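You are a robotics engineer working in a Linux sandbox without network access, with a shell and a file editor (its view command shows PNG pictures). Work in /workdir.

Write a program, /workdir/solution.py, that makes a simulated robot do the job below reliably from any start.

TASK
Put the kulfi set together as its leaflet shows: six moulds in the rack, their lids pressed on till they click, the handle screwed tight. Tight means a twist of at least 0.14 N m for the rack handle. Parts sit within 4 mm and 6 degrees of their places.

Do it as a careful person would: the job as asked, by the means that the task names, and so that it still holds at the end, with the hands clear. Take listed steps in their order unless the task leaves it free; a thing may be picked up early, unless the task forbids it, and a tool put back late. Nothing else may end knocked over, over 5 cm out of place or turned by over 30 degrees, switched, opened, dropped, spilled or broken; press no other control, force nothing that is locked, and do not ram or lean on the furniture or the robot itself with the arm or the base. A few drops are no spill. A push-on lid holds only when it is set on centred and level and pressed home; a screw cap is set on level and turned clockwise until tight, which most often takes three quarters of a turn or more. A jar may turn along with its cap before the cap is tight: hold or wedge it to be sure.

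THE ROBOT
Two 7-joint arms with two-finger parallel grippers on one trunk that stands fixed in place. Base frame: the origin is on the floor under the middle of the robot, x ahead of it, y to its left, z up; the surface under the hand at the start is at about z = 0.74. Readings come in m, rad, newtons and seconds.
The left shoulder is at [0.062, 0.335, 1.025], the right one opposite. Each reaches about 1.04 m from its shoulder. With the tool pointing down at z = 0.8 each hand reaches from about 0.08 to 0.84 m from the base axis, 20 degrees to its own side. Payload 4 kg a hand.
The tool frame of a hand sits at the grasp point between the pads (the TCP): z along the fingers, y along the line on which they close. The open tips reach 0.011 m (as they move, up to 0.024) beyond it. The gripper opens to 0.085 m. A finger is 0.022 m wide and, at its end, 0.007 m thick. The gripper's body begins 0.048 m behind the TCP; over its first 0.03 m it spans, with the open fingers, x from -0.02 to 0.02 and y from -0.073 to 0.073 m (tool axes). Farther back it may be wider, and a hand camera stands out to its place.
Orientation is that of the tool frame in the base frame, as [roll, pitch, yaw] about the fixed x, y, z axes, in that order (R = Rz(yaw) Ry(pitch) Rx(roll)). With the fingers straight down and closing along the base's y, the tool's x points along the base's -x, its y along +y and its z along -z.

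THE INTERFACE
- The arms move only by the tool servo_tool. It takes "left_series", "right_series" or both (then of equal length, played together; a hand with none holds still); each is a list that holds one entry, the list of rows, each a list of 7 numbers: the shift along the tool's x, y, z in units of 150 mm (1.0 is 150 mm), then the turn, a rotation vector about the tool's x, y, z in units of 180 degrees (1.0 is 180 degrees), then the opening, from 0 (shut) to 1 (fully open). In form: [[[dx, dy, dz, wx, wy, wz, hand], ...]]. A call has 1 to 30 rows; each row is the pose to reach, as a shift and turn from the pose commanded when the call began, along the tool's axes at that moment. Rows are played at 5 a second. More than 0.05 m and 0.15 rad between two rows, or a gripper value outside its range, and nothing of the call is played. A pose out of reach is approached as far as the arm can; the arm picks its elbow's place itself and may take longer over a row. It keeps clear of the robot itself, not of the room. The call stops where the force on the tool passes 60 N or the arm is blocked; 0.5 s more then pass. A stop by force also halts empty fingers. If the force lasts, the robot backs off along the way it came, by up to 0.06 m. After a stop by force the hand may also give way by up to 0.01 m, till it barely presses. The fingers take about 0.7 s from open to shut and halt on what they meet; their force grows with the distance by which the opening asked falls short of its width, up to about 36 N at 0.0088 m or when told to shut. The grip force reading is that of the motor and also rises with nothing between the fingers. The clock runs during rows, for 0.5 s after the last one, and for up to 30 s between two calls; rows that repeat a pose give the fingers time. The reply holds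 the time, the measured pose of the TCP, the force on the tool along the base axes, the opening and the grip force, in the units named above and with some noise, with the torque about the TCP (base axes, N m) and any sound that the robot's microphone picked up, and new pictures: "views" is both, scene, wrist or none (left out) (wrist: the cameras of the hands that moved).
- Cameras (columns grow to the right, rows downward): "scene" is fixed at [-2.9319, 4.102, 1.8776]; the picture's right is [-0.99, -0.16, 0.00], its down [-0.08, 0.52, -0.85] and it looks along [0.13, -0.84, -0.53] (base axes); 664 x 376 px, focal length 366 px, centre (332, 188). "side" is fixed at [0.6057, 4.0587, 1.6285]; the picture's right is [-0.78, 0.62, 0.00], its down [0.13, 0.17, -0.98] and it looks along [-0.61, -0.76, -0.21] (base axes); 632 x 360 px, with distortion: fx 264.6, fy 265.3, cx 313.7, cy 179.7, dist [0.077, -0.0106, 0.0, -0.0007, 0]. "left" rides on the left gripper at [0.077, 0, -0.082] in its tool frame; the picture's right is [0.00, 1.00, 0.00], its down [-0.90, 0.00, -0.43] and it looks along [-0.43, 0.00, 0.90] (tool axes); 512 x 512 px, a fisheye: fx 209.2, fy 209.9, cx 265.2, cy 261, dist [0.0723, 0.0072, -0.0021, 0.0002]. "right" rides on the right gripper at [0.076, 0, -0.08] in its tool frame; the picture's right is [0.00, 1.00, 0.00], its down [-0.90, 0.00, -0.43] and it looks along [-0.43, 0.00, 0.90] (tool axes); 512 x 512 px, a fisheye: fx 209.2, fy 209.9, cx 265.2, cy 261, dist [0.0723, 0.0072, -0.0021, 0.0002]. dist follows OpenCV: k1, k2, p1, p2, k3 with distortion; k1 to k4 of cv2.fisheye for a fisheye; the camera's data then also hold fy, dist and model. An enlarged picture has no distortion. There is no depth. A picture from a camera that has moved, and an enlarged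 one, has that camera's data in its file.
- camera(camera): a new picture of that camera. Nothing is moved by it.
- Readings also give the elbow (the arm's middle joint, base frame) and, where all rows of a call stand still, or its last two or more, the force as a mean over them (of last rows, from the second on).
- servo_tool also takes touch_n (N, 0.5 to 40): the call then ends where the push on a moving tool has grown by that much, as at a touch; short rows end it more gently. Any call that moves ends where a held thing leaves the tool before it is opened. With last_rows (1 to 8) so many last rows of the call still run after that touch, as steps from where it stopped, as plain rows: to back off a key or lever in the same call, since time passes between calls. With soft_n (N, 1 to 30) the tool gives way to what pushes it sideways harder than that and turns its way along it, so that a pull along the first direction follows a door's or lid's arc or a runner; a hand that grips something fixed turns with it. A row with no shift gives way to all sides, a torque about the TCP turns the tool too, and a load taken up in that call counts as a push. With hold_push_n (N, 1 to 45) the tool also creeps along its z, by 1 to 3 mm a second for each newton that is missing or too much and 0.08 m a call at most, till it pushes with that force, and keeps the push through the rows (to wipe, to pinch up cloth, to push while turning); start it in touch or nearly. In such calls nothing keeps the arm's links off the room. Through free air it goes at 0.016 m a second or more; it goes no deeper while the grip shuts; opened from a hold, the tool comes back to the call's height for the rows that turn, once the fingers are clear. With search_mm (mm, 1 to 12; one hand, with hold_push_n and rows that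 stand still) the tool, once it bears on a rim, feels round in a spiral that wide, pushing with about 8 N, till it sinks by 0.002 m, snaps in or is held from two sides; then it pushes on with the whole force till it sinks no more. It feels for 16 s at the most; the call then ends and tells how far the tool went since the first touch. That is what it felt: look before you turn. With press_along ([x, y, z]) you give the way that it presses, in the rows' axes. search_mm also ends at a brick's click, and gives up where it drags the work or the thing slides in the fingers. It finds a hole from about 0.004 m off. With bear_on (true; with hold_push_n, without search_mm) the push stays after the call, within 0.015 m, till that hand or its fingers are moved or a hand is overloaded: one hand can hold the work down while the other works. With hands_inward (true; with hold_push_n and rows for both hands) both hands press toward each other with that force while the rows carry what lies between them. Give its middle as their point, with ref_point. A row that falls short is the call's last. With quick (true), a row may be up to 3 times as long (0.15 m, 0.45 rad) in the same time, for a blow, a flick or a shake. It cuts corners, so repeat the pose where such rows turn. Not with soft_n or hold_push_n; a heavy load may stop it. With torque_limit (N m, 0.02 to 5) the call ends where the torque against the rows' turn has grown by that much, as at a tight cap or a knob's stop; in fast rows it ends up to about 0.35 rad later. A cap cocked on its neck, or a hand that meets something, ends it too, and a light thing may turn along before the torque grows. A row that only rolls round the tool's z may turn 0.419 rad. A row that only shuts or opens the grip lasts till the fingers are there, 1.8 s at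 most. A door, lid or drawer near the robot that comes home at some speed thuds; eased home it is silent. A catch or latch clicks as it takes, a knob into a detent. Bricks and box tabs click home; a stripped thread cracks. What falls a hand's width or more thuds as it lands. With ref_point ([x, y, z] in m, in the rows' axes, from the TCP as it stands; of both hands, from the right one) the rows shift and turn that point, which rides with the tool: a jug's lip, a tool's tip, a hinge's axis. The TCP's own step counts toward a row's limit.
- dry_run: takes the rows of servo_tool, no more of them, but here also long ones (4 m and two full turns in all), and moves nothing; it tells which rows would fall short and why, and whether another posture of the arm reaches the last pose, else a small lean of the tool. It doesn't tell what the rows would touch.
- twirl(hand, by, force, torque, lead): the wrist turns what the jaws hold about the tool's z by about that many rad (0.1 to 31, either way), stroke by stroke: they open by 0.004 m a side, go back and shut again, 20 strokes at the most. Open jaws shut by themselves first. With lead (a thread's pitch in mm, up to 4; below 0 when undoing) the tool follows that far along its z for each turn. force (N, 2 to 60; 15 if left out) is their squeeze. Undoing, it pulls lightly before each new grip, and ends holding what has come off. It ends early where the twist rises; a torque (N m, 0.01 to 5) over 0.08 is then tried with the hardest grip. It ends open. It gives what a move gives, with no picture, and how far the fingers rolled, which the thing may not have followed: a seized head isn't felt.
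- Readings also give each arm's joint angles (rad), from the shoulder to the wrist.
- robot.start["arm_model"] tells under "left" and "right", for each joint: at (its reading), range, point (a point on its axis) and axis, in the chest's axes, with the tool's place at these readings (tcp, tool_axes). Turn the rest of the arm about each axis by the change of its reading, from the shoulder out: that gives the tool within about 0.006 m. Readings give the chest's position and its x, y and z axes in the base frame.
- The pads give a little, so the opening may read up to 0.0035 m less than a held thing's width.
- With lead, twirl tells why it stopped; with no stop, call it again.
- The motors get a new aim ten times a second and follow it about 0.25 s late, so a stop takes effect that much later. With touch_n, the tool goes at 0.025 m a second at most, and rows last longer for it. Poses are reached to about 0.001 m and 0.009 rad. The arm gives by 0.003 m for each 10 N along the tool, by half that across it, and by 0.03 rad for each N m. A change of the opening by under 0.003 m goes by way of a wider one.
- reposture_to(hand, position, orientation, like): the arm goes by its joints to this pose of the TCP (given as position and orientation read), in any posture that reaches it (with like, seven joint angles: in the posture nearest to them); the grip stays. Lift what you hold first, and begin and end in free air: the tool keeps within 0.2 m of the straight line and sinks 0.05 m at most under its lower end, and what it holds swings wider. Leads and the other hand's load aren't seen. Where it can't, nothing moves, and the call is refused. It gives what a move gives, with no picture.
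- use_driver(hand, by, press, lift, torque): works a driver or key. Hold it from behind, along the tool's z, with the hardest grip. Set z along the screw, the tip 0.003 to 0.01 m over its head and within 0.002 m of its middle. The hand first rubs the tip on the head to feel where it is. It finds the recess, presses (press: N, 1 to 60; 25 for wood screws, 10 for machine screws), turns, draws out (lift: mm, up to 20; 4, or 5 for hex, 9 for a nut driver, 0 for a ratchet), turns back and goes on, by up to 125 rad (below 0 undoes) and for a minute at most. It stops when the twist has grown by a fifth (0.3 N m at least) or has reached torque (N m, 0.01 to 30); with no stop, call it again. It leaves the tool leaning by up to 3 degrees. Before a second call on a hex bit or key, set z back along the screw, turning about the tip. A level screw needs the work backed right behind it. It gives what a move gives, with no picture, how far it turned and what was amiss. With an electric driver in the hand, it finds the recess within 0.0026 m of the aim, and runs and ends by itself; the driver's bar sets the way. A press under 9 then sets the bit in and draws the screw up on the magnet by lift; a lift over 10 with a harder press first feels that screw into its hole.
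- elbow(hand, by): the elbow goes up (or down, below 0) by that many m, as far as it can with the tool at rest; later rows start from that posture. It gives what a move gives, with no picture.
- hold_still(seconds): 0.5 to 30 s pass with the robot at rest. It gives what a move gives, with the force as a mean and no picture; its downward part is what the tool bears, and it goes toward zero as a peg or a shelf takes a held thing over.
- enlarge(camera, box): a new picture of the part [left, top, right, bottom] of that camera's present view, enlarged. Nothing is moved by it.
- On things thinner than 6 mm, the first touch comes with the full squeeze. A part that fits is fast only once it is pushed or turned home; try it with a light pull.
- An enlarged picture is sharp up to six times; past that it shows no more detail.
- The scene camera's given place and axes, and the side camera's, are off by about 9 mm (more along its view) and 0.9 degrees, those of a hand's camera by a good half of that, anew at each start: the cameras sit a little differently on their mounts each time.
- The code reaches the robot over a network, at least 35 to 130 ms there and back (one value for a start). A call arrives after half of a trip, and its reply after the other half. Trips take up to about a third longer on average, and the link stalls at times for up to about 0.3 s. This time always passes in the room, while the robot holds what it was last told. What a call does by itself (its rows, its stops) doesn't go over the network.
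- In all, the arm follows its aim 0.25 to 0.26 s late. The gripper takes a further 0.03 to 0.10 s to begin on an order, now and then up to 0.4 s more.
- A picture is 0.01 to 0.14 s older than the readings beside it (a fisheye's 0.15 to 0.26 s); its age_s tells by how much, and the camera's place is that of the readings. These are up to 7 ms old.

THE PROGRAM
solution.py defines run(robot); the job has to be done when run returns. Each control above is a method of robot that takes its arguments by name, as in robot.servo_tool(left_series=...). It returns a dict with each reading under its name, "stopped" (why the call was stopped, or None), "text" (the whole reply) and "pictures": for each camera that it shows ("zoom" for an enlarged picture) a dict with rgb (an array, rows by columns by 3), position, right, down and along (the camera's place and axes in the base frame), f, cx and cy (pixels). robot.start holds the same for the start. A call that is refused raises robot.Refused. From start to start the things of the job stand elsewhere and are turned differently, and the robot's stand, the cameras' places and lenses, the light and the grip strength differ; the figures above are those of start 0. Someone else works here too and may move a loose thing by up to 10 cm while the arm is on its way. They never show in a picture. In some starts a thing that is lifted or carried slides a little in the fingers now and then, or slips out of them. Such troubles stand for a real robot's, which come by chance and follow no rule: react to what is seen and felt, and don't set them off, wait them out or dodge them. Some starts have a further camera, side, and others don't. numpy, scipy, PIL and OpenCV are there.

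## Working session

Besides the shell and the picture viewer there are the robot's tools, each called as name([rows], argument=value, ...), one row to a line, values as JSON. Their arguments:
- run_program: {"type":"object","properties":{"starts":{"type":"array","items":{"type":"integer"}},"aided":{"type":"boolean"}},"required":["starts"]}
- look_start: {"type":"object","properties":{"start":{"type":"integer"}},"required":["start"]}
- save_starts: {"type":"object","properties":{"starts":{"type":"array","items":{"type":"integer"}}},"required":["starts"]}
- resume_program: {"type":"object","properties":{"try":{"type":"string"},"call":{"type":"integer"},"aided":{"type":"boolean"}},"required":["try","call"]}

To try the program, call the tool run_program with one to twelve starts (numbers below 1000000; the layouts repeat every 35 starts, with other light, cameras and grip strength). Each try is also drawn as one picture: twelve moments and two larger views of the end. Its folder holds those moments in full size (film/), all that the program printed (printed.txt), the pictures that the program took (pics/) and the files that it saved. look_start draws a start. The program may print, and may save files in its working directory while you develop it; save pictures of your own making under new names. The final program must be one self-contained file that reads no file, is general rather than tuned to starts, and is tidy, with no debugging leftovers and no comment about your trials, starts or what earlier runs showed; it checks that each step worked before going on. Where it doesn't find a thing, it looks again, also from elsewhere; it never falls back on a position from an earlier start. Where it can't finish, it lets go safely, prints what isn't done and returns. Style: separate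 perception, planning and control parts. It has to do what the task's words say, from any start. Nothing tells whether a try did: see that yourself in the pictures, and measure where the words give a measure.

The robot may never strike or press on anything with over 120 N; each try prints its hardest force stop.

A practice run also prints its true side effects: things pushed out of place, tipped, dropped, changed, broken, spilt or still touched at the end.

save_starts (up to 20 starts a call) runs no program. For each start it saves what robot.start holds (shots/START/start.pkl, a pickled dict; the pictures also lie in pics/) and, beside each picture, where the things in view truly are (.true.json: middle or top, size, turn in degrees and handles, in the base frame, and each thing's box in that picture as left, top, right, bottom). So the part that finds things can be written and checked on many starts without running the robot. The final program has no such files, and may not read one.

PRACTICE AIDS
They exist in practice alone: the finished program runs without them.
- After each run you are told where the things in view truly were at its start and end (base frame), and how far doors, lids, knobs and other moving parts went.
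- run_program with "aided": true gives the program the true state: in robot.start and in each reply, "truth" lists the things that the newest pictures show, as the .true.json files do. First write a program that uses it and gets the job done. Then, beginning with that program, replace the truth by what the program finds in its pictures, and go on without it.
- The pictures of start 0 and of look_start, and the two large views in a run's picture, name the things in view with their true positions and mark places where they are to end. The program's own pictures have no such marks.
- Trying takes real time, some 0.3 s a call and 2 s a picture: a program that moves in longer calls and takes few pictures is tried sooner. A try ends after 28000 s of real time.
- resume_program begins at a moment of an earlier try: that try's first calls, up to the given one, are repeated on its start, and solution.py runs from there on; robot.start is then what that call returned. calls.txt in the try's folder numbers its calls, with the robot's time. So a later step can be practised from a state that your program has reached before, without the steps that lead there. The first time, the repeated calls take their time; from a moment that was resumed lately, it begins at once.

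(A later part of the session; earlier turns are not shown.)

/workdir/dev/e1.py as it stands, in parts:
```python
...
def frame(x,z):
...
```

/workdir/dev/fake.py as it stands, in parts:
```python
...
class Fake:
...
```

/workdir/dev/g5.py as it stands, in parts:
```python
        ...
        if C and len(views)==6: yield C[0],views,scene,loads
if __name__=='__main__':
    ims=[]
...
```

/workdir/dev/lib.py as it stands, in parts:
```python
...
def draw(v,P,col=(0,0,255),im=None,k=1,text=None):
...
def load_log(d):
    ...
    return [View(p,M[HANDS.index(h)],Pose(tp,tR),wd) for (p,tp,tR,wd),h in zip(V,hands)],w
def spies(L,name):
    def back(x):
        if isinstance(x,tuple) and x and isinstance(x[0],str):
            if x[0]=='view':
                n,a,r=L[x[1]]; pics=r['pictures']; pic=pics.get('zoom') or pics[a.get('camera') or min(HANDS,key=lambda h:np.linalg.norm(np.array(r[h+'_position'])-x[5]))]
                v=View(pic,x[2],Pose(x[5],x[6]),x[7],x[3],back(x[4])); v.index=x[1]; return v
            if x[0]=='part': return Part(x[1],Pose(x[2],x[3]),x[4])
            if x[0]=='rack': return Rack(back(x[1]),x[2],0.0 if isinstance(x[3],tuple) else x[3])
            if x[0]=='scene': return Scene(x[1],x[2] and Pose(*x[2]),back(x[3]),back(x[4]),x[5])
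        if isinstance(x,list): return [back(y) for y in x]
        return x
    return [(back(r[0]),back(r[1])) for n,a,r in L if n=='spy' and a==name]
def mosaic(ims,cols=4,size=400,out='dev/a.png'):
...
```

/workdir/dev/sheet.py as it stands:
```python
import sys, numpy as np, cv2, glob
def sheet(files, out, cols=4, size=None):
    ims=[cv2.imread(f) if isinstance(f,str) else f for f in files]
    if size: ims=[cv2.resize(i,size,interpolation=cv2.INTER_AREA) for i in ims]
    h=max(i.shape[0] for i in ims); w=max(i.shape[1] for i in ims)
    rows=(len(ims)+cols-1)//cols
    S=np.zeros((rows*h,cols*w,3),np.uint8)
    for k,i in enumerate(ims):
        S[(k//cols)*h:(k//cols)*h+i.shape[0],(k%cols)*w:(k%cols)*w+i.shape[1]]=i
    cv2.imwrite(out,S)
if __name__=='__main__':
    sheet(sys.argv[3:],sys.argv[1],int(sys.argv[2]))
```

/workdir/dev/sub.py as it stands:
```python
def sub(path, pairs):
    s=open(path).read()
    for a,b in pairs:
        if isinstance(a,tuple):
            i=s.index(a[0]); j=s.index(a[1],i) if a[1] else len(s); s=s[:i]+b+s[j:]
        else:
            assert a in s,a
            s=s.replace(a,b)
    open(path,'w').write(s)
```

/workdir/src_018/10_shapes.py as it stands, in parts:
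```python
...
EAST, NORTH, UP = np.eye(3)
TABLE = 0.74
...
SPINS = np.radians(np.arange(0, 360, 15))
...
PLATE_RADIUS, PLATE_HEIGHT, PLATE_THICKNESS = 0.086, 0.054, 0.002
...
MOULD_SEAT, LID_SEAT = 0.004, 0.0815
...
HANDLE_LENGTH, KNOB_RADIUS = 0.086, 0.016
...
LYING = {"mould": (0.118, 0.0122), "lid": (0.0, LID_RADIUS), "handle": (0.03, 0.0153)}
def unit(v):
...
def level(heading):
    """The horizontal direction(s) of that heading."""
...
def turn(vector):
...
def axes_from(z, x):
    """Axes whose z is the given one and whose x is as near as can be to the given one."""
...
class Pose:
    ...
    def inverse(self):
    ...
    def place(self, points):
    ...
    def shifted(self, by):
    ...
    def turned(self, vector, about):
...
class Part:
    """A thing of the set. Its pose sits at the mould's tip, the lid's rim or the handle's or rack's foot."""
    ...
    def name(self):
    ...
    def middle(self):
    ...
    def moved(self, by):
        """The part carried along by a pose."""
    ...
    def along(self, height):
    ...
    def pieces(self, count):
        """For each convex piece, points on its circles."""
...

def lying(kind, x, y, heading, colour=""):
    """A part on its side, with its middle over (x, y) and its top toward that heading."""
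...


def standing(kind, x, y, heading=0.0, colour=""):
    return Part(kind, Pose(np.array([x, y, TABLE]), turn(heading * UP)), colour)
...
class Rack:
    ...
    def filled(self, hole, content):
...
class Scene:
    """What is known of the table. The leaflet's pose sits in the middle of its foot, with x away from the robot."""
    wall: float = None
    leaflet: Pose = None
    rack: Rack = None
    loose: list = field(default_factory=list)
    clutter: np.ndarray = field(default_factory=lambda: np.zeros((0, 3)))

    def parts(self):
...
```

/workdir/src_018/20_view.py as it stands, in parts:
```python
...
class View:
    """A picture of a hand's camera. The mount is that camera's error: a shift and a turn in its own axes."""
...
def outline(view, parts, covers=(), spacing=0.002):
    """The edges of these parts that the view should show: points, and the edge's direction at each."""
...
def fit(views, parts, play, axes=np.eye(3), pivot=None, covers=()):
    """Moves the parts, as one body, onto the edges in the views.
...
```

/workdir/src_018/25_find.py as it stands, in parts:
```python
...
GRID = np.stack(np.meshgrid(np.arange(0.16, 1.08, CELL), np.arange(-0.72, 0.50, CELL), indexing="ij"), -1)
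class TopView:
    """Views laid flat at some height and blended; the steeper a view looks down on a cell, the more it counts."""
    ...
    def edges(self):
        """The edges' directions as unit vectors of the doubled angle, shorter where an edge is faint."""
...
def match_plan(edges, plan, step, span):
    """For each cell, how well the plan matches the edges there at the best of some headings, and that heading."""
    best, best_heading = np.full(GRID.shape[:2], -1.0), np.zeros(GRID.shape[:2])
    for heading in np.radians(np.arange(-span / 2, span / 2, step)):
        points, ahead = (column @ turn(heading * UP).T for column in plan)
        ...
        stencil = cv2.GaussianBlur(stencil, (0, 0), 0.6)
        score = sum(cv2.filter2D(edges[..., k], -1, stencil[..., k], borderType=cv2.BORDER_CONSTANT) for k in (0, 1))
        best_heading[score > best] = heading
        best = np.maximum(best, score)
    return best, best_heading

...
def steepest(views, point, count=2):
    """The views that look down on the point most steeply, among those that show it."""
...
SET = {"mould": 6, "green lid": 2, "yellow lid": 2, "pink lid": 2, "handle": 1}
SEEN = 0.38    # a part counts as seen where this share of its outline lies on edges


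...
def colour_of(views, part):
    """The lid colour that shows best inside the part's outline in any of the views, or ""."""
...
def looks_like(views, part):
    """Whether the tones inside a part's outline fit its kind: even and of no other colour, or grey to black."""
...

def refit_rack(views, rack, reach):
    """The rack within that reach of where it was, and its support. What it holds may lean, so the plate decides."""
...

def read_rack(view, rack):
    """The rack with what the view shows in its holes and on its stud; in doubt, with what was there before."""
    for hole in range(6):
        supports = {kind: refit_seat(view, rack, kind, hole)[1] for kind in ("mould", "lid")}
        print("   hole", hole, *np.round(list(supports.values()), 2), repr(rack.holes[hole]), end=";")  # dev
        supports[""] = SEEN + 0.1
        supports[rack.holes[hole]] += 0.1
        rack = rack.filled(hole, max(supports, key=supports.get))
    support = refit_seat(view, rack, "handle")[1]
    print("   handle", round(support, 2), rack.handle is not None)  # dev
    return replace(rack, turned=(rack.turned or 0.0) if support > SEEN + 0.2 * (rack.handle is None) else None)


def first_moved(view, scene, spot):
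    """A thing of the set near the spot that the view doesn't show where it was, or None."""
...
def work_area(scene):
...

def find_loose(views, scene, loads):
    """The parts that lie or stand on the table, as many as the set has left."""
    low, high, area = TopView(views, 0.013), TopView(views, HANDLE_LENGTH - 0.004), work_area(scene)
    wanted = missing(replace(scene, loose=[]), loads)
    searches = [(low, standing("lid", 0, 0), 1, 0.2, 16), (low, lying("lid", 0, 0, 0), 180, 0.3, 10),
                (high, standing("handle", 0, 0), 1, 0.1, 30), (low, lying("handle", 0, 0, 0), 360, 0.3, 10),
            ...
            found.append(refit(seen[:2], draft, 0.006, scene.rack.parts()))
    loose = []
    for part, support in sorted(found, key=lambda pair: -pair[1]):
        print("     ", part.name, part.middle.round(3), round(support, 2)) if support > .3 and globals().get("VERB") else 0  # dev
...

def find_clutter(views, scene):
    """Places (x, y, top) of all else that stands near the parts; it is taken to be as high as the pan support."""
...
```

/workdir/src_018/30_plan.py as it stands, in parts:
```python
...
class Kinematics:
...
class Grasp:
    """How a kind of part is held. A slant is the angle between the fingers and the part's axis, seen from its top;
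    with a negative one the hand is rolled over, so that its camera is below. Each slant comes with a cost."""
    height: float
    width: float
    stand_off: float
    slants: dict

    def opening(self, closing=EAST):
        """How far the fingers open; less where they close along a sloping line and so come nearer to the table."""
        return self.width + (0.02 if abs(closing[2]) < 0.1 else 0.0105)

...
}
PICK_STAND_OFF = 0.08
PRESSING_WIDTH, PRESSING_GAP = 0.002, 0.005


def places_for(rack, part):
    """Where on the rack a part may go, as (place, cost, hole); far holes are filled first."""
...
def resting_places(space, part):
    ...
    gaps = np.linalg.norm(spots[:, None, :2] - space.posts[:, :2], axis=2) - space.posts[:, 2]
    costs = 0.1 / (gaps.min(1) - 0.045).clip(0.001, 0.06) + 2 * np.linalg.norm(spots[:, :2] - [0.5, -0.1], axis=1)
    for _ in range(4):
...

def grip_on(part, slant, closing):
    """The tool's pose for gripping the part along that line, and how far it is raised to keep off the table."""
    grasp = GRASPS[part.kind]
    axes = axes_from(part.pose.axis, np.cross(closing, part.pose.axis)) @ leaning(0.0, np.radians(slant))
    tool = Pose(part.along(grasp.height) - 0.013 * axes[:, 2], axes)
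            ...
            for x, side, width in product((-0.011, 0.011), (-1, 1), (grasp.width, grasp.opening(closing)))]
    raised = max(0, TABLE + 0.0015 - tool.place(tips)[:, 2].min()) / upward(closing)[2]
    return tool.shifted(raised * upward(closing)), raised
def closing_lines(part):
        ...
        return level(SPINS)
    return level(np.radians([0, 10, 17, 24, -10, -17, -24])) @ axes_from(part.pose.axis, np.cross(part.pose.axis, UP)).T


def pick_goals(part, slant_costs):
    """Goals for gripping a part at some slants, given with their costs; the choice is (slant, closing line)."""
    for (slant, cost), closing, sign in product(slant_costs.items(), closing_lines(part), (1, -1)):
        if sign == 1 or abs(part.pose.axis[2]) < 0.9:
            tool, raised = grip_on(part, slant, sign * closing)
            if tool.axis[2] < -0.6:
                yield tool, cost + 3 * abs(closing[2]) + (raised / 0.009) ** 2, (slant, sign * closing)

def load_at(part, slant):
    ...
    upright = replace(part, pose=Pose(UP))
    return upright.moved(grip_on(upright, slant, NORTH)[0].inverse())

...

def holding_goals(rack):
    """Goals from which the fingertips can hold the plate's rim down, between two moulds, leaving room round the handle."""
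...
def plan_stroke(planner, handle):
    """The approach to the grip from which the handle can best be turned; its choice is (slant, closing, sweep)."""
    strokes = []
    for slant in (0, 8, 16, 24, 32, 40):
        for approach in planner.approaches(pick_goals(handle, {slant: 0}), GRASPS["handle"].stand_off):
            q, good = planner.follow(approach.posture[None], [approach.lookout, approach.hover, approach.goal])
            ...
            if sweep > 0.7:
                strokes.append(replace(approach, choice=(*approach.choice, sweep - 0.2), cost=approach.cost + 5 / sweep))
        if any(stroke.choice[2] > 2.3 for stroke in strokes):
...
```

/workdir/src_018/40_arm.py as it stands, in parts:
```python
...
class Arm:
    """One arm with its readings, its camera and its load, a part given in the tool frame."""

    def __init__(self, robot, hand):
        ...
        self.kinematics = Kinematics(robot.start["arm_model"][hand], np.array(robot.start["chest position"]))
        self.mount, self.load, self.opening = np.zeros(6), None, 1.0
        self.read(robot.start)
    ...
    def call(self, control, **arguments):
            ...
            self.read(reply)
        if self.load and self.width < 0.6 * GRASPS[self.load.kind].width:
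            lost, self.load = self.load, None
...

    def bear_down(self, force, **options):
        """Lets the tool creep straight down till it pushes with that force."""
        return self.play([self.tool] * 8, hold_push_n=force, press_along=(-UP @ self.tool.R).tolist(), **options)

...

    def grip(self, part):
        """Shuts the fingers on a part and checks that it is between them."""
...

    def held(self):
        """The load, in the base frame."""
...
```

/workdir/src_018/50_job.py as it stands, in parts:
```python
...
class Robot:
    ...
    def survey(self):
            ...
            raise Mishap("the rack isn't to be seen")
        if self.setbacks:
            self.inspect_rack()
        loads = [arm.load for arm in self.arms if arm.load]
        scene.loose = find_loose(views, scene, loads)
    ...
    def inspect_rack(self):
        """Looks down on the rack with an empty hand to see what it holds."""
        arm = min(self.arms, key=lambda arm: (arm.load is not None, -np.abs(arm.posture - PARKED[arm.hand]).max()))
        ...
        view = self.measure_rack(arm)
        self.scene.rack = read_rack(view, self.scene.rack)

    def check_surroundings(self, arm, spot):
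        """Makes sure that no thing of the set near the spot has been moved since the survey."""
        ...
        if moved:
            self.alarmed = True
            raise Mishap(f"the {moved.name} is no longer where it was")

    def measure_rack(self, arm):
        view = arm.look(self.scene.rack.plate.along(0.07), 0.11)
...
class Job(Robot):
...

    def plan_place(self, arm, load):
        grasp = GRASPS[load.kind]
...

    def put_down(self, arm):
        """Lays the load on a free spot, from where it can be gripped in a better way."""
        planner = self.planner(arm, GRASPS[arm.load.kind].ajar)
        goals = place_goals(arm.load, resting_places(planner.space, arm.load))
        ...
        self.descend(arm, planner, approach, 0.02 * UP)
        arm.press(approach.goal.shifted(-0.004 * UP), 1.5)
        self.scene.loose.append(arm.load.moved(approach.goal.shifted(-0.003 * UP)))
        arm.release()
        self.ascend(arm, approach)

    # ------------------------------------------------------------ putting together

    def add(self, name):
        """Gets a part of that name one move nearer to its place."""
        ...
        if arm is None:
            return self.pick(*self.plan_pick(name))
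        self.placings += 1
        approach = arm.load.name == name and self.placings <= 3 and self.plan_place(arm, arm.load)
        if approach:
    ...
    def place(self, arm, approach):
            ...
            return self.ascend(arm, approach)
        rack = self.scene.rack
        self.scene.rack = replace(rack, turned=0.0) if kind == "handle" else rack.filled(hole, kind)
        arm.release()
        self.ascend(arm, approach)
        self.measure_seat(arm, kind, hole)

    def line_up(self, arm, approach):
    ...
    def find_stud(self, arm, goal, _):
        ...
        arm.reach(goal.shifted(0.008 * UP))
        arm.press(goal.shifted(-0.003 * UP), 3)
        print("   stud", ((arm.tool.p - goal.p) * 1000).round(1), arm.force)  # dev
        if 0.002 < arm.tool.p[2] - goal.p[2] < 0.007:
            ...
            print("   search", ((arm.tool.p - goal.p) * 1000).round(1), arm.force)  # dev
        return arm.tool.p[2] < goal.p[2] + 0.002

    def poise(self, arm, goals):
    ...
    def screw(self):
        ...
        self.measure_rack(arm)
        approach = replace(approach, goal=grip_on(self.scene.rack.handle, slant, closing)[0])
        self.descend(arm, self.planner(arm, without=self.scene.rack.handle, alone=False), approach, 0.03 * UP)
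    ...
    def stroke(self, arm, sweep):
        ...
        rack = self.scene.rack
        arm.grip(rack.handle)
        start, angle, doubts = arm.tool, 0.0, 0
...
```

View /workdir/dev/a.png

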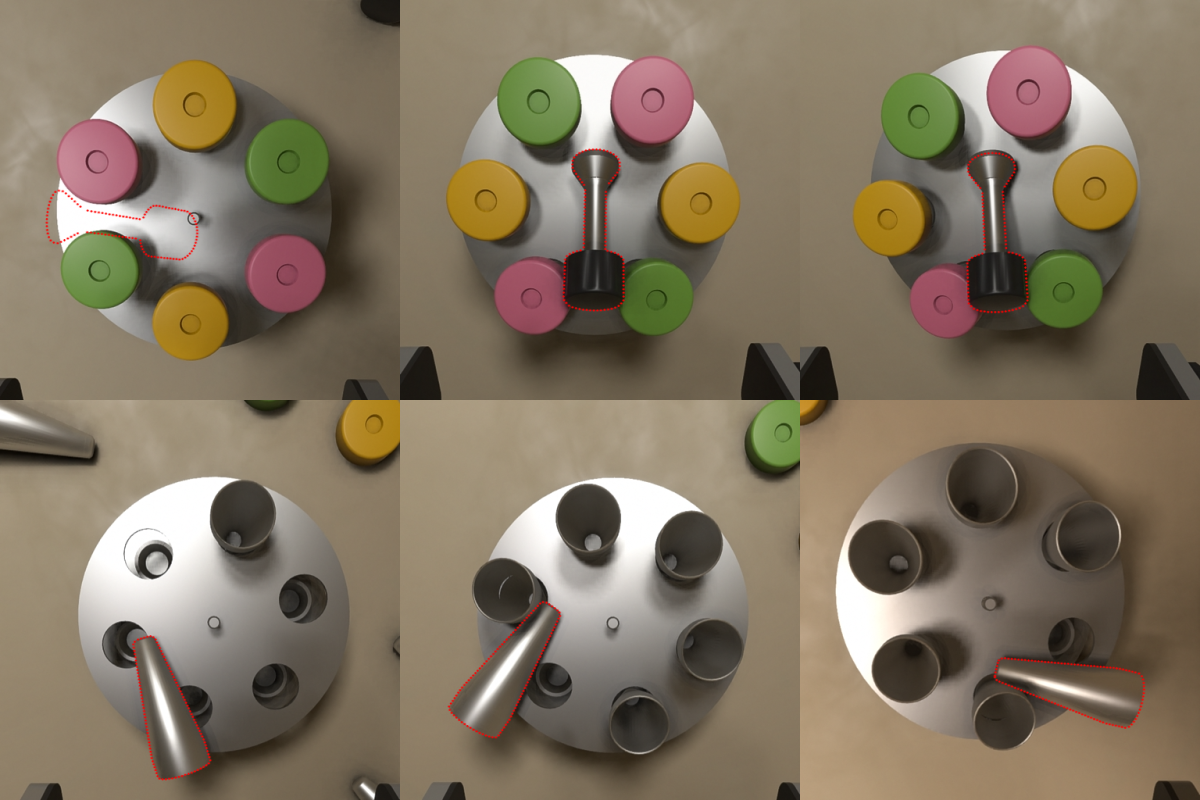

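```bash
cd /workdir/dev && cat > g6.py <<'EOF'
from lib import *
L=load_log('018_start41'); ims=[]
R=[(a,r) for a,r in spies(L,'refit') if a[1].kind=='handle' and len(a[0])==1 and 'dist' not in a[0][0].picture][-1]
v=R[0][0][0]; ims.append(draw(v,outline(v,[R[1][0]])[0]))
for a,r in [(a,r) for a,r in spies(L,'refit_load') if r.kind=='handle'][-2:]:
    v=a[0]; w=View(v.picture,v.mount,v.tool,v.width,v.table); ims.append(draw(w,outline(w,[r.moved(v.tool)])[0])); print(v.index,r.pose.p,r.pose.axis)
k=len([1 for l in L[:v.index+1] if l[0] not in('spy','start')]); print(k)
S=[a[0] for a,r in spies(L,'refit_seat') if a[0].index>v.index][0]; ims.append(S.picture['rgb'][...,::-1])
mosaic(ims,4,380)
os.system(f'python d2.py 018_start41 {k-3} {k+10}')
EOF
python g6.py
```

```text
bash:  2214 Killed                     python g6.py
```

View /workdir/dev/a.png

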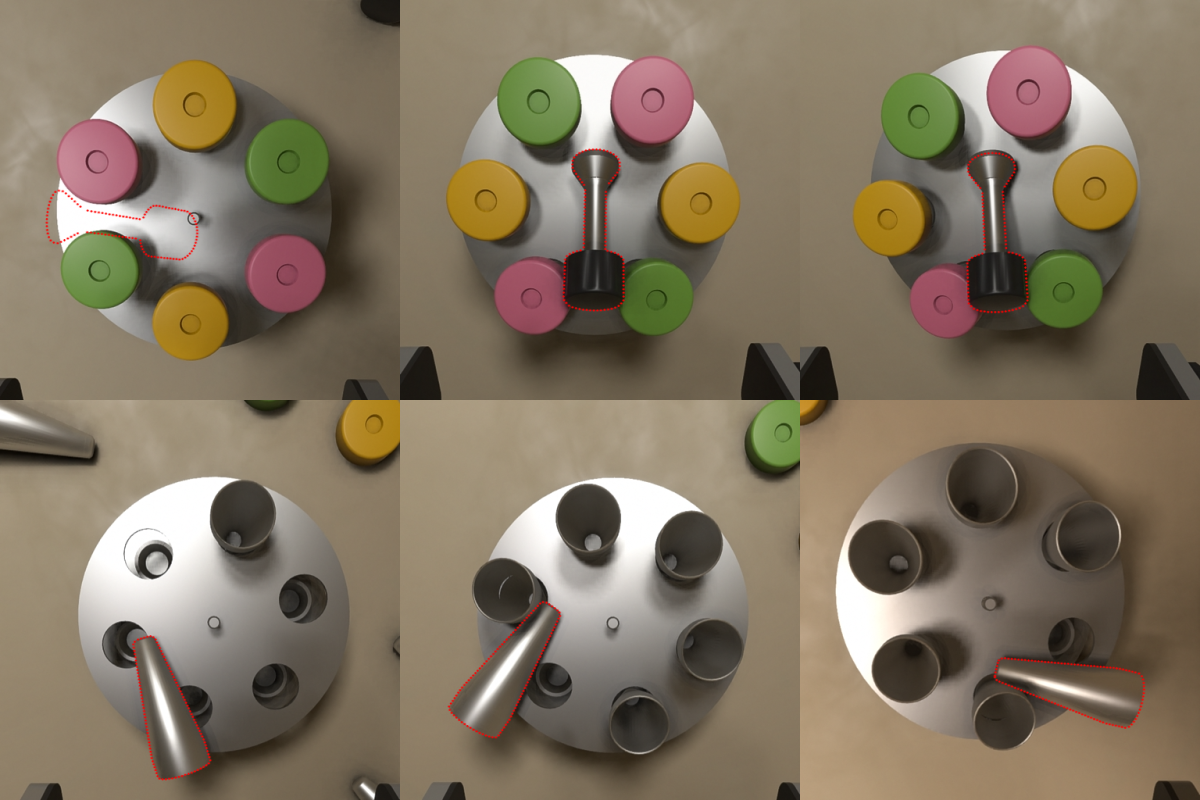

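```bash
cd /workdir/dev && python - <<'EOF'
from sub import sub
sub('lib.py',[("def spies(L,name):","def spies(L,name,has='',part=slice(None)):"),
("    return [(back(r[0]),back(r[1])) for n,a,r in L if n=='spy' and a==name]","    return [(back(r[0]),back(r[1])) for r in [r for n,a,r in L if n=='spy' and a==name and has in str(r[1])][part]]"),
("    def back(x):\n","    memo={}\n    def back(x):\n        if isinstance(x,tuple) and x and isinstance(x[0],str) and x[0]=='view':\n            key=(x[1],x[2].tobytes())\n            if key not in memo: memo[key]=back1(x)\n            return memo[key]\n        return back1(x)\n    def back1(x):\n")])
sub('g6.py',[("spies(L,'refit')","spies(L,'refit','handle')"),("spies(L,'refit_load')","spies(L,'refit_load','handle')"),("spies(L,'refit_seat')","spies(L,'refit_seat','handle')")])
EOF
python g6.py
```

```text
768 1758.1 repos left [ 0.548  -0.1014  0.947 ] [ 0.24  1.02 -0.34  0.89 -0.56  1.39 -1.33] 0.0322 [0.5, 0.8, -0.4]   
769 hold_still
770 enlarge
771 enlarge
772 1762.0 servo left [ 0.5474 -0.1005  0.944 ] [ 0.18  1.07 -0.4   0.92 -0.62  1.38 -1.25] 0.0322 [0.2, 0.2, -0.5]   
773 1767.3 servo left [ 0.5066 -0.1719  0.906 ] [ 0.29  1.1  -0.41  1.02 -0.66  1.2  -1.24] 0.0322 [0.3, 0.3, -0.4]   7
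774 1769.4 servo left [ 0.5062 -0.1692  0.8891] [ 0.29  1.12 -0.4   1.01 -0.65  1.2  -1.23] 0.0322 [0.7, 0.1, -0.5]   7
775 1771.2 servo left [ 0.5062 -0.1694  0.8812] [ 0.29  1.13 -0.41  1.02 -0.65  1.18 -1.21] 0.0322 [0.2, 0.3, 0.3]   3
776 1772.4 servo left [ 0.5067 -0.1691  0.8811] [ 0.28  1.13 -0.41  1.01 -0.65  1.19 -1.21] 0.0402 [0.6, -0.4, 0.3]   
777 1773.6 servo left [ 0.5073 -0.1687  0.9161] [ 0.28  1.09 -0.44  1.   -0.63  1.22 -1.26] 0.0402 [0.2, 0.2, -0.4]   
778 1775.2 servo left [ 0.5481 -0.1017  0.9444] [ 0.18  1.08 -0.42  0.9  -0.61  1.39 -1.26] 0.0402 [-0.6, 0.0, -0.3]   
779 1776.4 servo left [ 0.548  -0.101   0.9467] [ 0.23  1.02 -0.36  0.9  -0.54  1.38 -1.33] 0.0402 [0.5, 0.4, 0.3]   
780 enlarge
781 1780.8 repos left [ 0.4222 -0.0699  0.9501] [ 0.19  0.69 -0.93  1.52  0.46  0.99 -0.29] 0.0402 [0.8, 0.4, 0.6]   
1503 [ 0.0613 -0.0002  0.0556] [-0.8262 -0.     -0.5633]
1512 [ 0.0609 -0.0005  0.0557] [-0.8244  0.0006 -0.566 ]
771
```

View /workdir/dev/a.png

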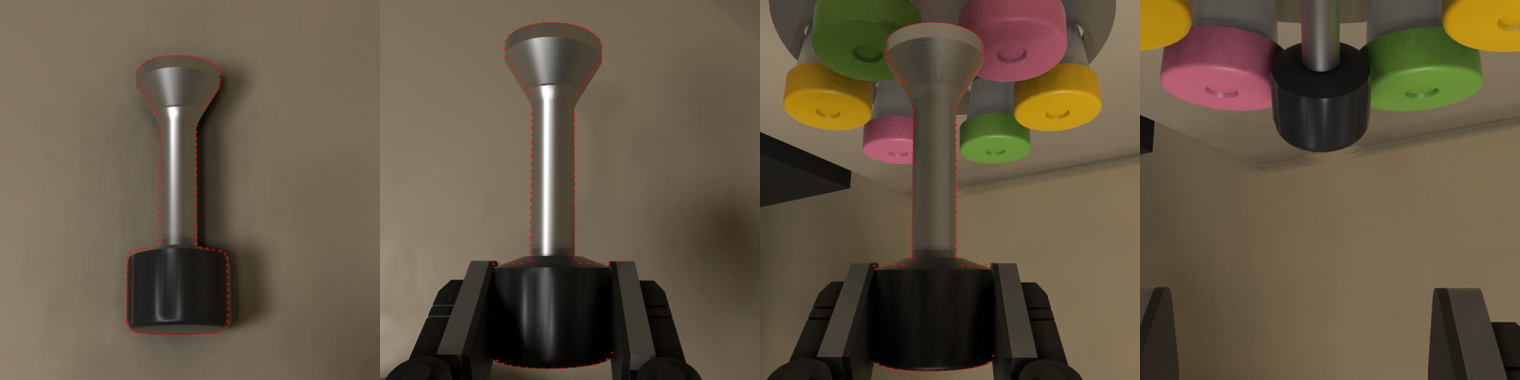

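```bash
cd /workdir && grep -H "   stud" runs/01[2-8]*/printed.txt | sed 's/printed.txt://;s/runs.//' ; cd dev && cat > g7.py <<'EOF'
from lib import *
L=load_log('018_start41')
for a,r in spies(L,'refit_load','handle')[-2:]:
    v=a[0]; w=View(v.picture,v.mount,v.tool,v.width,v.table); load=r.moved(v.tool); piv=v.tool.place(0.013*UP)
    for sw in (-12,-8,-4,0,4,8,12):
        p=replace(load,pose=load.pose.turned(np.radians(sw)*v.tool.R[:,1],piv))
        (q,),s=fit([w],[p],[0.006,0.001,0.006,0.02,0,0.02],v.tool.R,piv)
        (q,),s=fit([w],[q],[0.001,0.001,0.001,0.01,0,0.01],v.tool.R,piv)
        print(sw,round(s,2),((q.pose.p-load.pose.p)*1000).round(1),end=' | ')
    print()
EOF
python g7.py
```

```text
014_start10/   stud [0.8 0.6 1. ] [-0.3  0.6  0.4]
014_start4/   stud [-0.   0.2 -0.4] [-0.5 -1.4 -3.3]
016_start1/   stud [0.1 0.2 0. ] [0.6 0.1 0.7]
016_start19/   stud [ 0.3 -0.6  0.6] [0.2 0.3 1.2]
016_start4/   stud [0.  1.  0.4] [-1.1 -0.6 -4.7]
016_start7/   stud [1.4 0.2 3.1] [-0.1  0.6 -0.8]
018_start37/   stud [-1.  -1.6  3.7] [-0.8  0.4 -0.4]
018_start41/   stud [-0.4  0.  -2.6] [0.2 0.3 0.3]
-12 0.47 [-1.7  2.1 -7.5] | -8 0.53 [-1.1  1.8 -7. ] | -4 0.66 [-0.4  0.8 -4.4] | 0 0.72 [-0. -0.  0.] | 4 0.64 [-0.1  0.1  1.8] | 8 0.62 [-2.   2.1  3.2] | 12 0.55 [-2.5  2.5  5.3] | 
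-12 0.48 [-4.9 -7.5  0.6] | -8 0.52 [-3.1 -4.8  0.1] | -4 0.62 [-2.6 -3.9  0.1] | 0 0.72 [ 0. -0. -0.] | 4 0.67 [0.9 1.4 0.4] | 8 0.59 [2.1 3.4 1.1] | 12 0.52 [3.4 5.1 5. ] | 
```

```bash
cd /workdir && cat > dev/ed.py <<'EOF'
from sub import sub
sub('src/10_shapes.py', [
(('def lying(kind', 'def standing('), '''def sloping(kind, middle, heading, slope, colour=""):
    """A part with its middle at that point and its top toward that heading, raised by the slope."""
    part = Part(kind, Pose(np.zeros(3), turn(heading * UP) @ turn((np.pi / 2 - slope) * NORTH)), colour)
    return part.moved(Pose(middle - part.middle))


def lying(kind, x, y, heading, colour=""):
    slope, height = LYING[kind]
    return sloping(kind, [x, y, TABLE + height], heading, slope, colour)


'''),
('''    """What is known of the table. The leaflet's pose sits in the middle of its foot, with x away from the robot."""
''', '''    """What is known of the table. The leaflet's pose sits in the middle of its foot, with x away from the robot.

    The doubted parts are those that a survey found and a closer look didn't bear out.
    """
'''),
('''    loose: list = field(default_factory=list)
''', '''    loose: list = field(default_factory=list)
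    doubted: list = field(default_factory=list)
'''),
])
sub('src/25_find.py', [
('''    best, best_heading = np.full(GRID.shape[:2], -1.0), np.zeros(GRID.shape[:2])
''', '''    best, best_heading = np.zeros((2, *GRID.shape[:2]))
    x, y, columns, rows = cv2.boundingRect(edges.any(2).astype(np.uint8))
    window = np.s_[y:y + rows + 1, x:x + columns + 1]
'''),
('''        score = sum(cv2.filter2D(edges[..., k], -1, stencil[..., k], borderType=cv2.BORDER_CONSTANT) for k in (0, 1))
        best_heading[score > best] = heading
        best = np.maximum(best, score)
''', '''        score = sum(cv2.filter2D(edges[window][..., k], -1, stencil[..., k], borderType=cv2.BORDER_CONSTANT) for k in (0, 1))
        best_heading[window][score > best[window]] = heading
        best[window] = np.maximum(best[window], score)
'''),
(('def read_rack(', 'def first_moved('), '''def read_rack(view, rack):
    """The rack with what the view clearly shows in its holes and on its stud; else with what was there before."""
    for hole in range(6):
        supports = {kind: refit_seat(view, rack, kind, hole)[1] for kind in ("mould", "lid")}
        print("   hole", hole, *np.round(list(supports.values()), 2), repr(rack.holes[hole]), end=";")  # dev
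        if max(supports.values()) > SURE:
            rack = rack.filled(hole, max(supports, key=supports.get))
    support = refit_seat(view, rack, "handle")[1]
    print("   handle", round(support, 2), rack.handle is not None)  # dev
    return replace(rack, turned=(rack.turned or 0.0) if support > (SEEN if rack.handle else SURE) else None)


'''),
('''SEEN = 0.38    # a part counts as seen where this share of its outline lies on edges
''', '''SEEN, SURE = 0.38, 0.55    # the share of a part's outline that must lie on edges: where it is expected, and elsewhere
'''),
('''def find_loose(views, scene, loads):
    """The parts that lie or stand on the table, as many as the set has left."""
    low, high, area = TopView(views, 0.013), TopView(views, HANDLE_LENGTH - 0.004), work_area(scene)
    wanted = missing(replace(scene, loose=[]), loads)
''', '''def coincide(part, other):
    return part.kind == other.kind and np.linalg.norm(part.middle - other.middle) < 0.008


def find_on_rack(close_view, views, rack, name):
    """Parts of that name that may have fallen onto the rack and lie there in any way, each with its support."""
    def refitted(views, part, reach, covers=()):
        axes = axes_from(part.pose.axis, UP + 0.1 * EAST)
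        (part,), support = fit(views, [part], [reach] * 3 + [20 * reach] * 2 + [0], axes, covers=covers)
        return part, support * (not any(coincide(part, seated) for seated in rack.parts()))

    colour, _, kind = name.rpartition(" ")
    area, drafts = np.linalg.norm(GRID - rack.plate.pose.p[:2], axis=2) < PLATE_RADIUS, []
    for height in (0.072, 0.10):
        top = TopView([close_view], height)
        for slope in np.radians([-30, 5, 30, 60, 90]):
            shape = sloping(kind, (TABLE + height) * UP, 0, slope, colour)
            drafts += drafts_by_plan(top, area, shape, 360, 0.25, 6 if colour else 2)
    drafts = [refitted([close_view], draft, 0.008) for draft in drafts
              if looks_like([close_view], draft) and colour in ("", colour_of([close_view], draft))]
    seen = [close_view, *steepest(views, rack.plate.along(LID_SEAT), 3)]
    return [refitted(seen, refitted(seen, draft, 0.015, rack.parts())[0], 0.004, rack.parts())
            for draft, _ in sorted(drafts, key=lambda pair: -pair[1])[:4]]


def find_on_table(views, scene, wanted):
    """Parts of these names that may lie or stand on the table, each with its support."""
    low, high, area = TopView(views, 0.013), TopView(views, HANDLE_LENGTH - 0.004), work_area(scene)
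'''),
(('''    loose = []
    for part, support in sorted(found''', 'def find_clutter'), '''    return found


def find_loose(views, close_view, scene, loads):
    """The likeliest loose parts, as many as the set has left. A close view of the rack tells of one fallen onto it."""
    def likelihood(part, support):
        among_clutter = part.middle[1] > 0.3 or part.middle[0] > 0.88
        return support - 0.1 * among_clutter - 0.15 * sum(coincide(part, other) for other in scene.doubted)

    wanted = missing(replace(scene, loose=[]), loads)
    found = find_on_table(views, scene, wanted)
    if close_view and wanted:
        found += find_on_rack(close_view, views, scene.rack, next(iter(wanted)))
    loose = []
    for part, support in sorted(found, key=lambda pair: -likelihood(*pair)):
        print("     ", part.name, part.middle.round(3), round(support, 2)) if support > .3 and globals().get("VERB") else 0  # dev
        if support > SURE and wanted[part.name] and not any(overlap(part, other) for other in loose):
            wanted[part.name] -= 1
            loose.append(part)
    return loose


'''),
])
sub('src/30_plan.py', [
('''    with a negative one the hand is rolled over, so that its camera is below. Each slant comes with a cost."""
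''', '''    with a negative one the hand is rolled over, so that its camera is below. Each slant comes with a cost.
    The fingers open by the play beyond the part's width, and stay higher than usual by the lift."""
'''),
('''    slants: dict

''', '''    slants: dict
    play: float = 0.02
    lift: float = 0.0

'''),
('(0.02 if abs(closing[2]) < 0.1 else 0.0105)', '(self.play if abs(closing[2]) < 0.1 else TIGHT_PLAY)'),
('PICK_STAND_OFF = 0.08\n', '''THIN_PLACES = {"mould": [(0.05, 0.030), (0.03, 0.024)], "lid": [], "handle": [(0.038, 0.0115)]}    # heights and widths
PICK_STAND_OFF, TIGHT_PLAY = 0.08, 0.0105
'''),
('''def places_for(rack, part):''', '''def spare_grasps(kind):
    """Grasps for a part that is hemmed in: with the fingers opened less, less deep, or across a thinner place."""
    usual = GRASPS[kind]
    across = {slant: cost + 1 for slant, cost in usual.slants.items() if abs(abs(slant) - 90) < 23}
    thin = [replace(usual, height=height, width=width, slants=across) for height, width in THIN_PLACES[kind]]
    return [replace(grasp, play=TIGHT_PLAY, lift=lift) for grasp in [usual, *thin] for lift in (0, 0.004, 0.008)]


def places_for(rack, part):'''),
('''def grip_on(part, slant, closing):
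    """The tool's pose for gripping the part along that line, and how far it is raised to keep off the table."""
    grasp = GRASPS[part.kind]
''', '''def grip_on(part, grasp, slant, closing):
    """The tool's pose for gripping the part along that line, and how far it is raised to keep off what lies beneath."""
'''),
('raised = max(0, TABLE + 0.0015', 'raised = max(grasp.lift, TABLE + 0.0015'),
('[0, 10, 17, 24, -10, -17, -24]', '[0, 10, 17, -10, -17]'),
('''def pick_goals(part, slant_costs):
    """Goals for gripping a part at some slants, given with their costs; the choice is (slant, closing line)."""
    for (slant, cost), closing, sign in product(slant_costs.items(), closing_lines(part), (1, -1)):
''', '''def pick_goals(part, grasp):
    """Goals for gripping a part; the choice is (grasp, slant, closing line)."""
    for (slant, cost), closing, sign in product(grasp.slants.items(), closing_lines(part), (1, -1)):
'''),
('grip_on(part, slant, sign * closing)', 'grip_on(part, grasp, slant, sign * closing)'),
('** 2, (slant, sign * closing)', '** 2, (grasp, slant, sign * closing)'),
('grip_on(upright, slant, NORTH)', 'grip_on(upright, GRASPS[part.kind], slant, NORTH)'),
('''def holding_goals(rack):''', '''def drag_goals(space, part):
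    """Goals from which the fingertips can bear on a part and drag it into the open; the choice is the drag."""
    spot = part.along(GRASPS[part.kind].height)
    spot[2] = np.vstack(part.pieces(24))[:, 2].max()
    drags = DRAG_LENGTH * level(SPINS)
    ends = (spot + drags) * [1, 1, 0] + (TABLE + 0.01) * UP
    costs = 100 * (0.07 - space.gaps(ends).clip(None, 0.07)) + 10 * np.linalg.norm(ends[:, :2] - HOME_SPOT, axis=1)
    for k, ahead, heading, lean in product(costs.argsort()[:4], (-0.008, 0, 0.008, 0.015), SPINS[::2], np.radians([0, 20, 40])):
        if ahead <= 0 or part.kind == "lid":
            goal = fingertips_over(spot + ahead * unit(drags[k]), heading, lean)
            yield goal, costs[k] + 100 * ahead + 2 * lean, drags[k]


def holding_goals(rack):'''),
('PRESSING_WIDTH, PRESSING_GAP = 0.002, 0.005\n', 'PRESSING_WIDTH, PRESSING_GAP, DRAG_LENGTH = 0.002, 0.005, 0.04\nHOME_SPOT = (0.5, -0.1)    # where both hands work best\n'),
('spots[:, :2] - [0.5, -0.1]', 'spots[:, :2] - HOME_SPOT'),
('''its choice is (slant, closing, sweep)."""
    strokes = []
''', '''its choice is (slant, closing line, sweep)."""
    grasp, strokes = GRASPS["handle"], []
'''),
('planner.approaches(pick_goals(handle, {slant: 0}), GRASPS["handle"].stand_off)', 'planner.approaches(pick_goals(handle, replace(grasp, slants={slant: 0})), grasp.stand_off)'),
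('choice=(*approach.choice, sweep - 0.2)', 'choice=(*approach.choice[1:], sweep - 0.2)'),
])
sub('src/40_arm.py', [
('''and its load, a part given in the tool frame."""''', '''and its load: a part, given in the tool frame and held by some grasp."""'''),
('self.mount, self.load, self.opening = np.zeros(6), None, 1.0', 'self.mount, self.load, self.grasp, self.opening = np.zeros(6), None, None, 1.0'),
('0.6 * GRASPS[self.load.kind].width', '0.6 * self.grasp.width'),
(('    def grip(self, part):', '    def held('), '''    def grip(self, part, grasp):
        """Shuts the fingers on a part and checks that it is between them."""
        self.grasp = grasp
        self.set_fingers(0)
        if abs(self.width - grasp.width) > 0.004:
            found = self.width
            self.set_fingers(grasp.opening())
            raise Mishap(f"the {self.hand} fingers shut to {found:.3f} m, which doesn't fit the {part.name}")

    def release(self):
        self.load = None
        self.set_fingers(self.grasp.ajar)

'''),
('''    def bear_down(self, force, **options):
        """Lets the tool creep straight down till it pushes with that force."""
        return self.play([self.tool] * 8, hold_push_n''', '''    def bear_down(self, force, shift=np.zeros(3), **options):
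        """Lets the tool creep straight down till it pushes with that force, and keeps the push through a shift."""
        poses = [self.tool.shifted(share * shift) for share in np.linspace(-0.3, 1, 12 if shift.any() else 8).clip(0)]
        return self.play(poses, hold_push_n'''),
])
sub('src/50_job.py', [
('''        if self.setbacks:
            self.inspect_rack()
''', '''        close_view = self.inspect_rack() if self.setbacks else None
'''),
('find_loose(views, scene, loads)', 'find_loose(views, close_view, scene, loads)'),
('''to see what it holds."""''', '''to see what it holds. Returns the view."""'''),
('''        self.scene.rack = read_rack(view, self.scene.rack)
''', '''        self.scene.rack = read_rack(view, self.scene.rack)
        return view
'''),
('''            self.alarmed = True
''', '''            self.alarmed = True
            self.scene.doubted.append(moved)
'''),
('''    def measure_rack(self, arm):''', '''    def measure_loose(self, arm, part):
        """A loose part as a close look shows it."""
        self.check_surroundings(arm, part.middle)
        covers = [other for other in self.scene.parts() if other is not part]
        seen, support = refit([arm.look(part.middle, 0.06)], part, 0.008, covers)
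        print("   part", round(support, 2), ((seen.middle - part.middle) * 1000).round(1))  # dev
        if support < SEEN:
            self.scene.doubted.append(part)
            raise Mishap(f"the {part.name} is no longer where it was")
        self.scene.loose[self.scene.loose.index(part)] = seen
        return seen

    def measure_rack(self, arm):'''),
(('    def plan_place(self', '    def put_down('), '''    def plan_place(self, arm, load, grasp):
        return self.planner(arm, grasp.ajar, load).best(place_goals(load, places_for(self.scene.rack, load)), grasp.stand_off)

    def cheapest(self, options):
        """The best of some options, which come as (arm, part, approach or None), or None."""
        return min((option for option in options if option[2]), key=lambda option: option[2].cost + self.whim(), default=None)

    def pick_options(self, parts, grasps):
        """Ways to grip one of these like parts; a grip that also does for placing it costs less."""
        usual = GRASPS[parts[0].kind]
        for arm in self.arms:
            places = {slant: self.plan_place(arm, load_at(parts[0], slant), usual) for slant in usual.slants}
            extra = {slant: min(place.cost, 4) if place else 5 for slant, place in places.items()}
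            for part, grasp in product(parts, grasps):
                grasp = replace(grasp, slants={slant: cost + extra[slant] for slant, cost in grasp.slants.items()})
                yield arm, part, self.planner(arm, grasp.opening(), without=part).best(pick_goals(part, grasp), PICK_STAND_OFF)

    def drag_options(self, parts):
        for arm, part in product(self.arms, parts):
            planner = self.planner(arm, PRESSING_WIDTH, without=part)
            yield arm, part, next((approach for approach in planner.approaches(drag_goals(planner.space, part), 0.06)
                                   if planner.hand_gap(approach.goal.shifted(approach.choice - PRESSING_GAP * UP)) > 0.002), None)

    def fetch(self, name):
        """Picks up a part of that name, first one that lies on the rack. If none can be gripped, it drags one clear."""
        parts = [part for part in self.scene.loose if part.name == name]
        parts = [part for part in parts if part.middle[2] > TABLE + PLATE_HEIGHT] or parts
        if not parts:
            raise Mishap(f"no {name} is to be seen")
        for grasps in ([GRASPS[parts[0].kind]], spare_grasps(parts[0].kind)):
            if option := self.cheapest(self.pick_options(parts, grasps)):
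                return self.pick(*option)
        if option := self.cheapest(self.drag_options(parts)):
            self.drag(*option)
            raise Mishap(f"the {name} had to be dragged into the open")
        self.scene.doubted += parts
        raise Mishap(f"no {name} is within reach")

    def pick(self, arm, part, approach):
        """Picks the part up, unless a close look shows it the other way up, which needs a new plan."""
        grasp, slant, closing = approach.choice
        print(f"{arm.hand} picks {part.name} at", part.middle.round(3), "slant", slant, "tilt", np.degrees(np.arcsin(closing[2])).round(), "cost", round(approach.cost, 2), *(("spare", grasp.height, grasp.lift) if grasp.play < 0.02 else ()))  # dev
        self.rise(arm)
        arm.set_fingers(grasp.opening(closing))
        self.go(arm, approach)
        seen = self.measure_loose(arm, part)
        if seen.pose.axis @ part.pose.axis < 0:
            return
        closing = seen.pose.R @ part.pose.R.T @ closing
        goal, _ = grip_on(seen, grasp, slant, closing)
        self.descend(arm, self.planner(arm, without=seen), replace(approach, goal=goal), 0.035 * upward(closing))
        arm.reach(goal)
        arm.grip(seen, grasp)
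        self.scene.loose.remove(seen)
        arm.load, self.placings, self.alarmed = seen.moved(goal.inverse()), 0, False
        self.ascend(arm, approach)
        self.measure_load(arm)

    def drag(self, arm, part, approach):
        """Bears lightly on a part with the fingertips and draws it along."""
        self.rise(arm)
        arm.set_fingers(PRESSING_WIDTH)
        self.go(arm, approach)
        seen = self.measure_loose(arm, part)
        approach = replace(approach, goal=approach.goal.shifted(seen.middle - part.middle))
        self.descend(arm, self.planner(arm, without=seen), approach, 0.01 * UP)
        arm.press(approach.goal.shifted(-2 * PRESSING_GAP * UP), 2)
        print(f"{arm.hand} drags {part.name} at", part.middle.round(3), approach.choice, arm.tool.axis, ((arm.tool.p - approach.goal.p) * 1000).round(1))  # dev
        arm.bear_down(3, approach.choice)
        print("   dragged", ((arm.tool.p - approach.goal.p) * 1000).round(1), arm.force)  # dev
        self.ascend(arm, approach)

'''),
('planner = self.planner(arm, GRASPS[arm.load.kind].ajar)', 'planner = self.planner(arm, arm.grasp.ajar)'),
('arm.press(approach.goal.shifted(-0.004 * UP), 1.5)', 'arm.press(approach.goal.shifted(-0.006 * UP), 1.5)'),
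('return self.pick(*self.plan_pick(name))', 'return self.fetch(name)'),
('self.plan_place(arm, arm.load)', 'self.plan_place(arm, arm.load, arm.grasp)'),
('''        rack = self.scene.rack
        self.scene.rack = replace(rack, turned=0.0) if kind == "handle" else rack.filled(hole, kind)
        arm.release()
        self.ascend(arm, approach)
        self.measure_seat(arm, kind, hole)
''', '''        arm.release()
        self.ascend(arm, approach)
        self.measure_seat(arm, kind, hole)
        rack = self.scene.rack
        self.scene.rack = replace(rack, turned=0.0) if kind == "handle" else rack.filled(hole, kind)
'''),
('''        arm.press(goal.shifted(-0.003 * UP), 3)
''', '''        arm.press(goal.shifted(-0.005 * UP), 3)
'''),
('        return arm.tool.p[2] < goal.p[2] + 0.002\n', '        return -0.003 < arm.tool.p[2] - goal.p[2] < 0.002\n'),
('grip_on(self.scene.rack.handle, slant, closing)', 'grip_on(self.scene.rack.handle, GRASPS["handle"], slant, closing)'),
('arm.grip(rack.handle)', 'arm.grip(rack.handle, GRASPS["handle"])'),
])
EOF
PYTHONPATH=dev python dev/ed.py && ./mk.sh && grep -n "self.clicked" src/50_job.py && cat dev/fake.py
```

```text
2007 solution.py
194:        self.clicked = set()    # the holes whose lids have been pressed home
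338:            self.clicked.add(hole)
339:        print("   press", hole in self.clicked, ((arm.tool.p - goal.p) * 1000).round(1), arm.force)  # dev
340:        return hole in self.clicked or (arm.force[2] > 3 and arm.tool.p[2] < goal.p[2] + 0.004)
376:        self.clicked.add(hole)
450:        self.clicked &= {hole for hole, content in enumerate(rack.holes) if content == "lid"}
452:        for hole in sorted(set(range(6)) - self.clicked, key=lambda hole: (hole % 3, rack.holes[hole] != "lid")):
"""kinematic stand-in for planning tests"""
from lib import *
class Fake:
    class Refused(Exception): pass
    def __init__(s,n):
        s.start=pickle.load(open(f'/workdir/shots/{n}/start.pkl','rb')); s.r={k:v for k,v in s.start.items() if k!='pictures'}; s.r['stopped']=None; s.r['text']=''
        s.K={h:Kinematics(s.start['arm_model'][h],np.array(s.start['chest position'])) for h in HANDS}; s.t=0; s.n=0
    def setq(s,h,q):
        P=s.K[h].pose(q); s.r[h+'_joint angles']=q; s.r[h+'_position']=P.p; s.r[h+'_orientation']=Rotation.from_matrix(P.R).as_euler('xyz')
    def reposture_to(s,hand,position,orientation,like):
        s.t+=1+2.9*np.abs(np.array(like)-s.r[hand+'_joint angles']).max(); s.n+=1; s.setq(hand,np.array(like)); return dict(s.r)
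    def hold_still(s,seconds): s.t+=seconds; return dict(s.r)
    def servo_tool(s,views=None,left_series=None,right_series=None,**k):
        for h,ser in (('left',left_series),('right',right_series)):
            if not ser: continue
            q=np.array(s.r[h+'_joint angles']); P=s.K[h].pose(q); assert len(ser[0])<=30
            for row in ser[0]:
                row=np.array(row); q,m=s.K[h].settle(q[None],P@Pose(row[:3]*.15,turn(row[3:6]*np.pi))); q=q[0]
                if m[0]>2e-3 or s.K[h].slack(q)<0.02: print('   !! short',h,m,s.K[h].slack(q))
            s.setq(h,q); s.r[h+'_grip_width']=max(row[6]*0.085,getattr(s,'thing',0) if row[6]==0 else 0); s.t+=.5+.2*len(ser[0]); s.n+=1
        return dict(s.r)
    def camera(s,camera): return dict(s.r,pictures=s.start['pictures'])
    def enlarge(s,camera,box): return dict(s.r,pictures={'zoom':s.start['pictures'][camera]})
```

```bash
cd /workdir/dev && cat > g8.py <<'EOF'
from fake import *
import lib
def cases(d,part=slice(None)):
    L=load_log(d); R=[a[0][0] for a,r in spies(L,'refit_rack') if 'dist' not in a[0][0].picture]
    for (views,scene,loads),old in spies(L,'find_loose','',part):
        C=[v for v in R if 0<v.index-views[5].index<60]
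        if C and len(views)==6: yield L,C[0],views,scene,loads
def plan(L,n,scene,name):
    R=Fake(n%35); R.start=dict(L[0][2]); R.r.update({k:v for k,v in R.start.items() if k!='pictures'}); j=Job(R); j.scene=scene; t=time.time()
    def show(what):
        def f(arm,part,ap):
            c=ap.choice; print('  ',what,arm.hand,round(ap.cost,2),ap.goal.axis,c if what=='drag' else (c[0].height,c[0].play,c[0].lift,c[1],c[2]),'cpu',round(time.time()-t))
        return f
    j.pick=show('pick'); j.drag=show('drag')
    try: j.fetch(name)
    except Mishap as m: print('  ',m)
if __name__=='__main__':
  for n,ks,name in ((40,(-2,-1),'mould'),(41,(-6,-5),'handle'),(44,(0,1,2),'mould')):
    C=list(cases(f'018_start{n}'))
    for k in ks:
        L,close,views,scene,loads=C[k]; t=time.time()
        if n==41: scene.rack=replace(scene.rack,holes=('lid',)*6,turned=None)
        scene.loose=find_loose(views,close,scene,loads); scene.clutter=find_clutter(views,scene)
        print(n,k,round(time.time()-t),[(p.name,p.middle.round(3).tolist()) for p in scene.loose if p.name==name])
        plan(L,n,scene,name)
    del C
EOF
python g8.py
```

```text
Traceback (most recent call last):
  File "/workdir/dev/g8.py", line 23, in <module>
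    scene.loose=find_loose(views,close,scene,loads); scene.clutter=find_clutter(views,scene)
                ~~~~~~~~~~^^^^^^^^^^^^^^^^^^^^^^^^^
  File "/workdir/src/25_find.py", line 374, in find_loose
    for part, support in sorted(found, key=lambda pair: -likelihood(*pair)):
                         ~~~~~~^^^^^^^^^^^^^^^^^^^^^^^^^^^^^^^^^^^^^^^^^^^^
  File "/workdir/src/25_find.py", line 374, in <lambda>
    for part, support in sorted(found, key=lambda pair: -likelihood(*pair)):
                                                         ~~~~~~~~~~^^^^^^^
  File "/workdir/src/25_find.py", line 367, in likelihood
    return support - 0.1 * among_clutter - 0.15 * sum(coincide(part, other) for other in scene.doubted)
                                                  ~~~^^^^^^^^^^^^^^^^^^^^^^^^^^^^^^^^^^^^^^^^^^^^^^^^^^
  File "/workdir/src/25_find.py", line 367, in <genexpr>
    return support - 0.1 * among_clutter - 0.15 * sum(coincide(part, other) for other in scene.doubted)
                                                      ~~~~~~~~^^^^^^^^^^^^^
  File "/workdir/src/25_find.py", line 322, in coincide
    return part.kind == other.kind and np.linalg.norm(part.middle - other.middle) < 0.008
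                        ^^^^^^^^^^
AttributeError: 'numpy.ndarray' object has no attribute 'kind'
```

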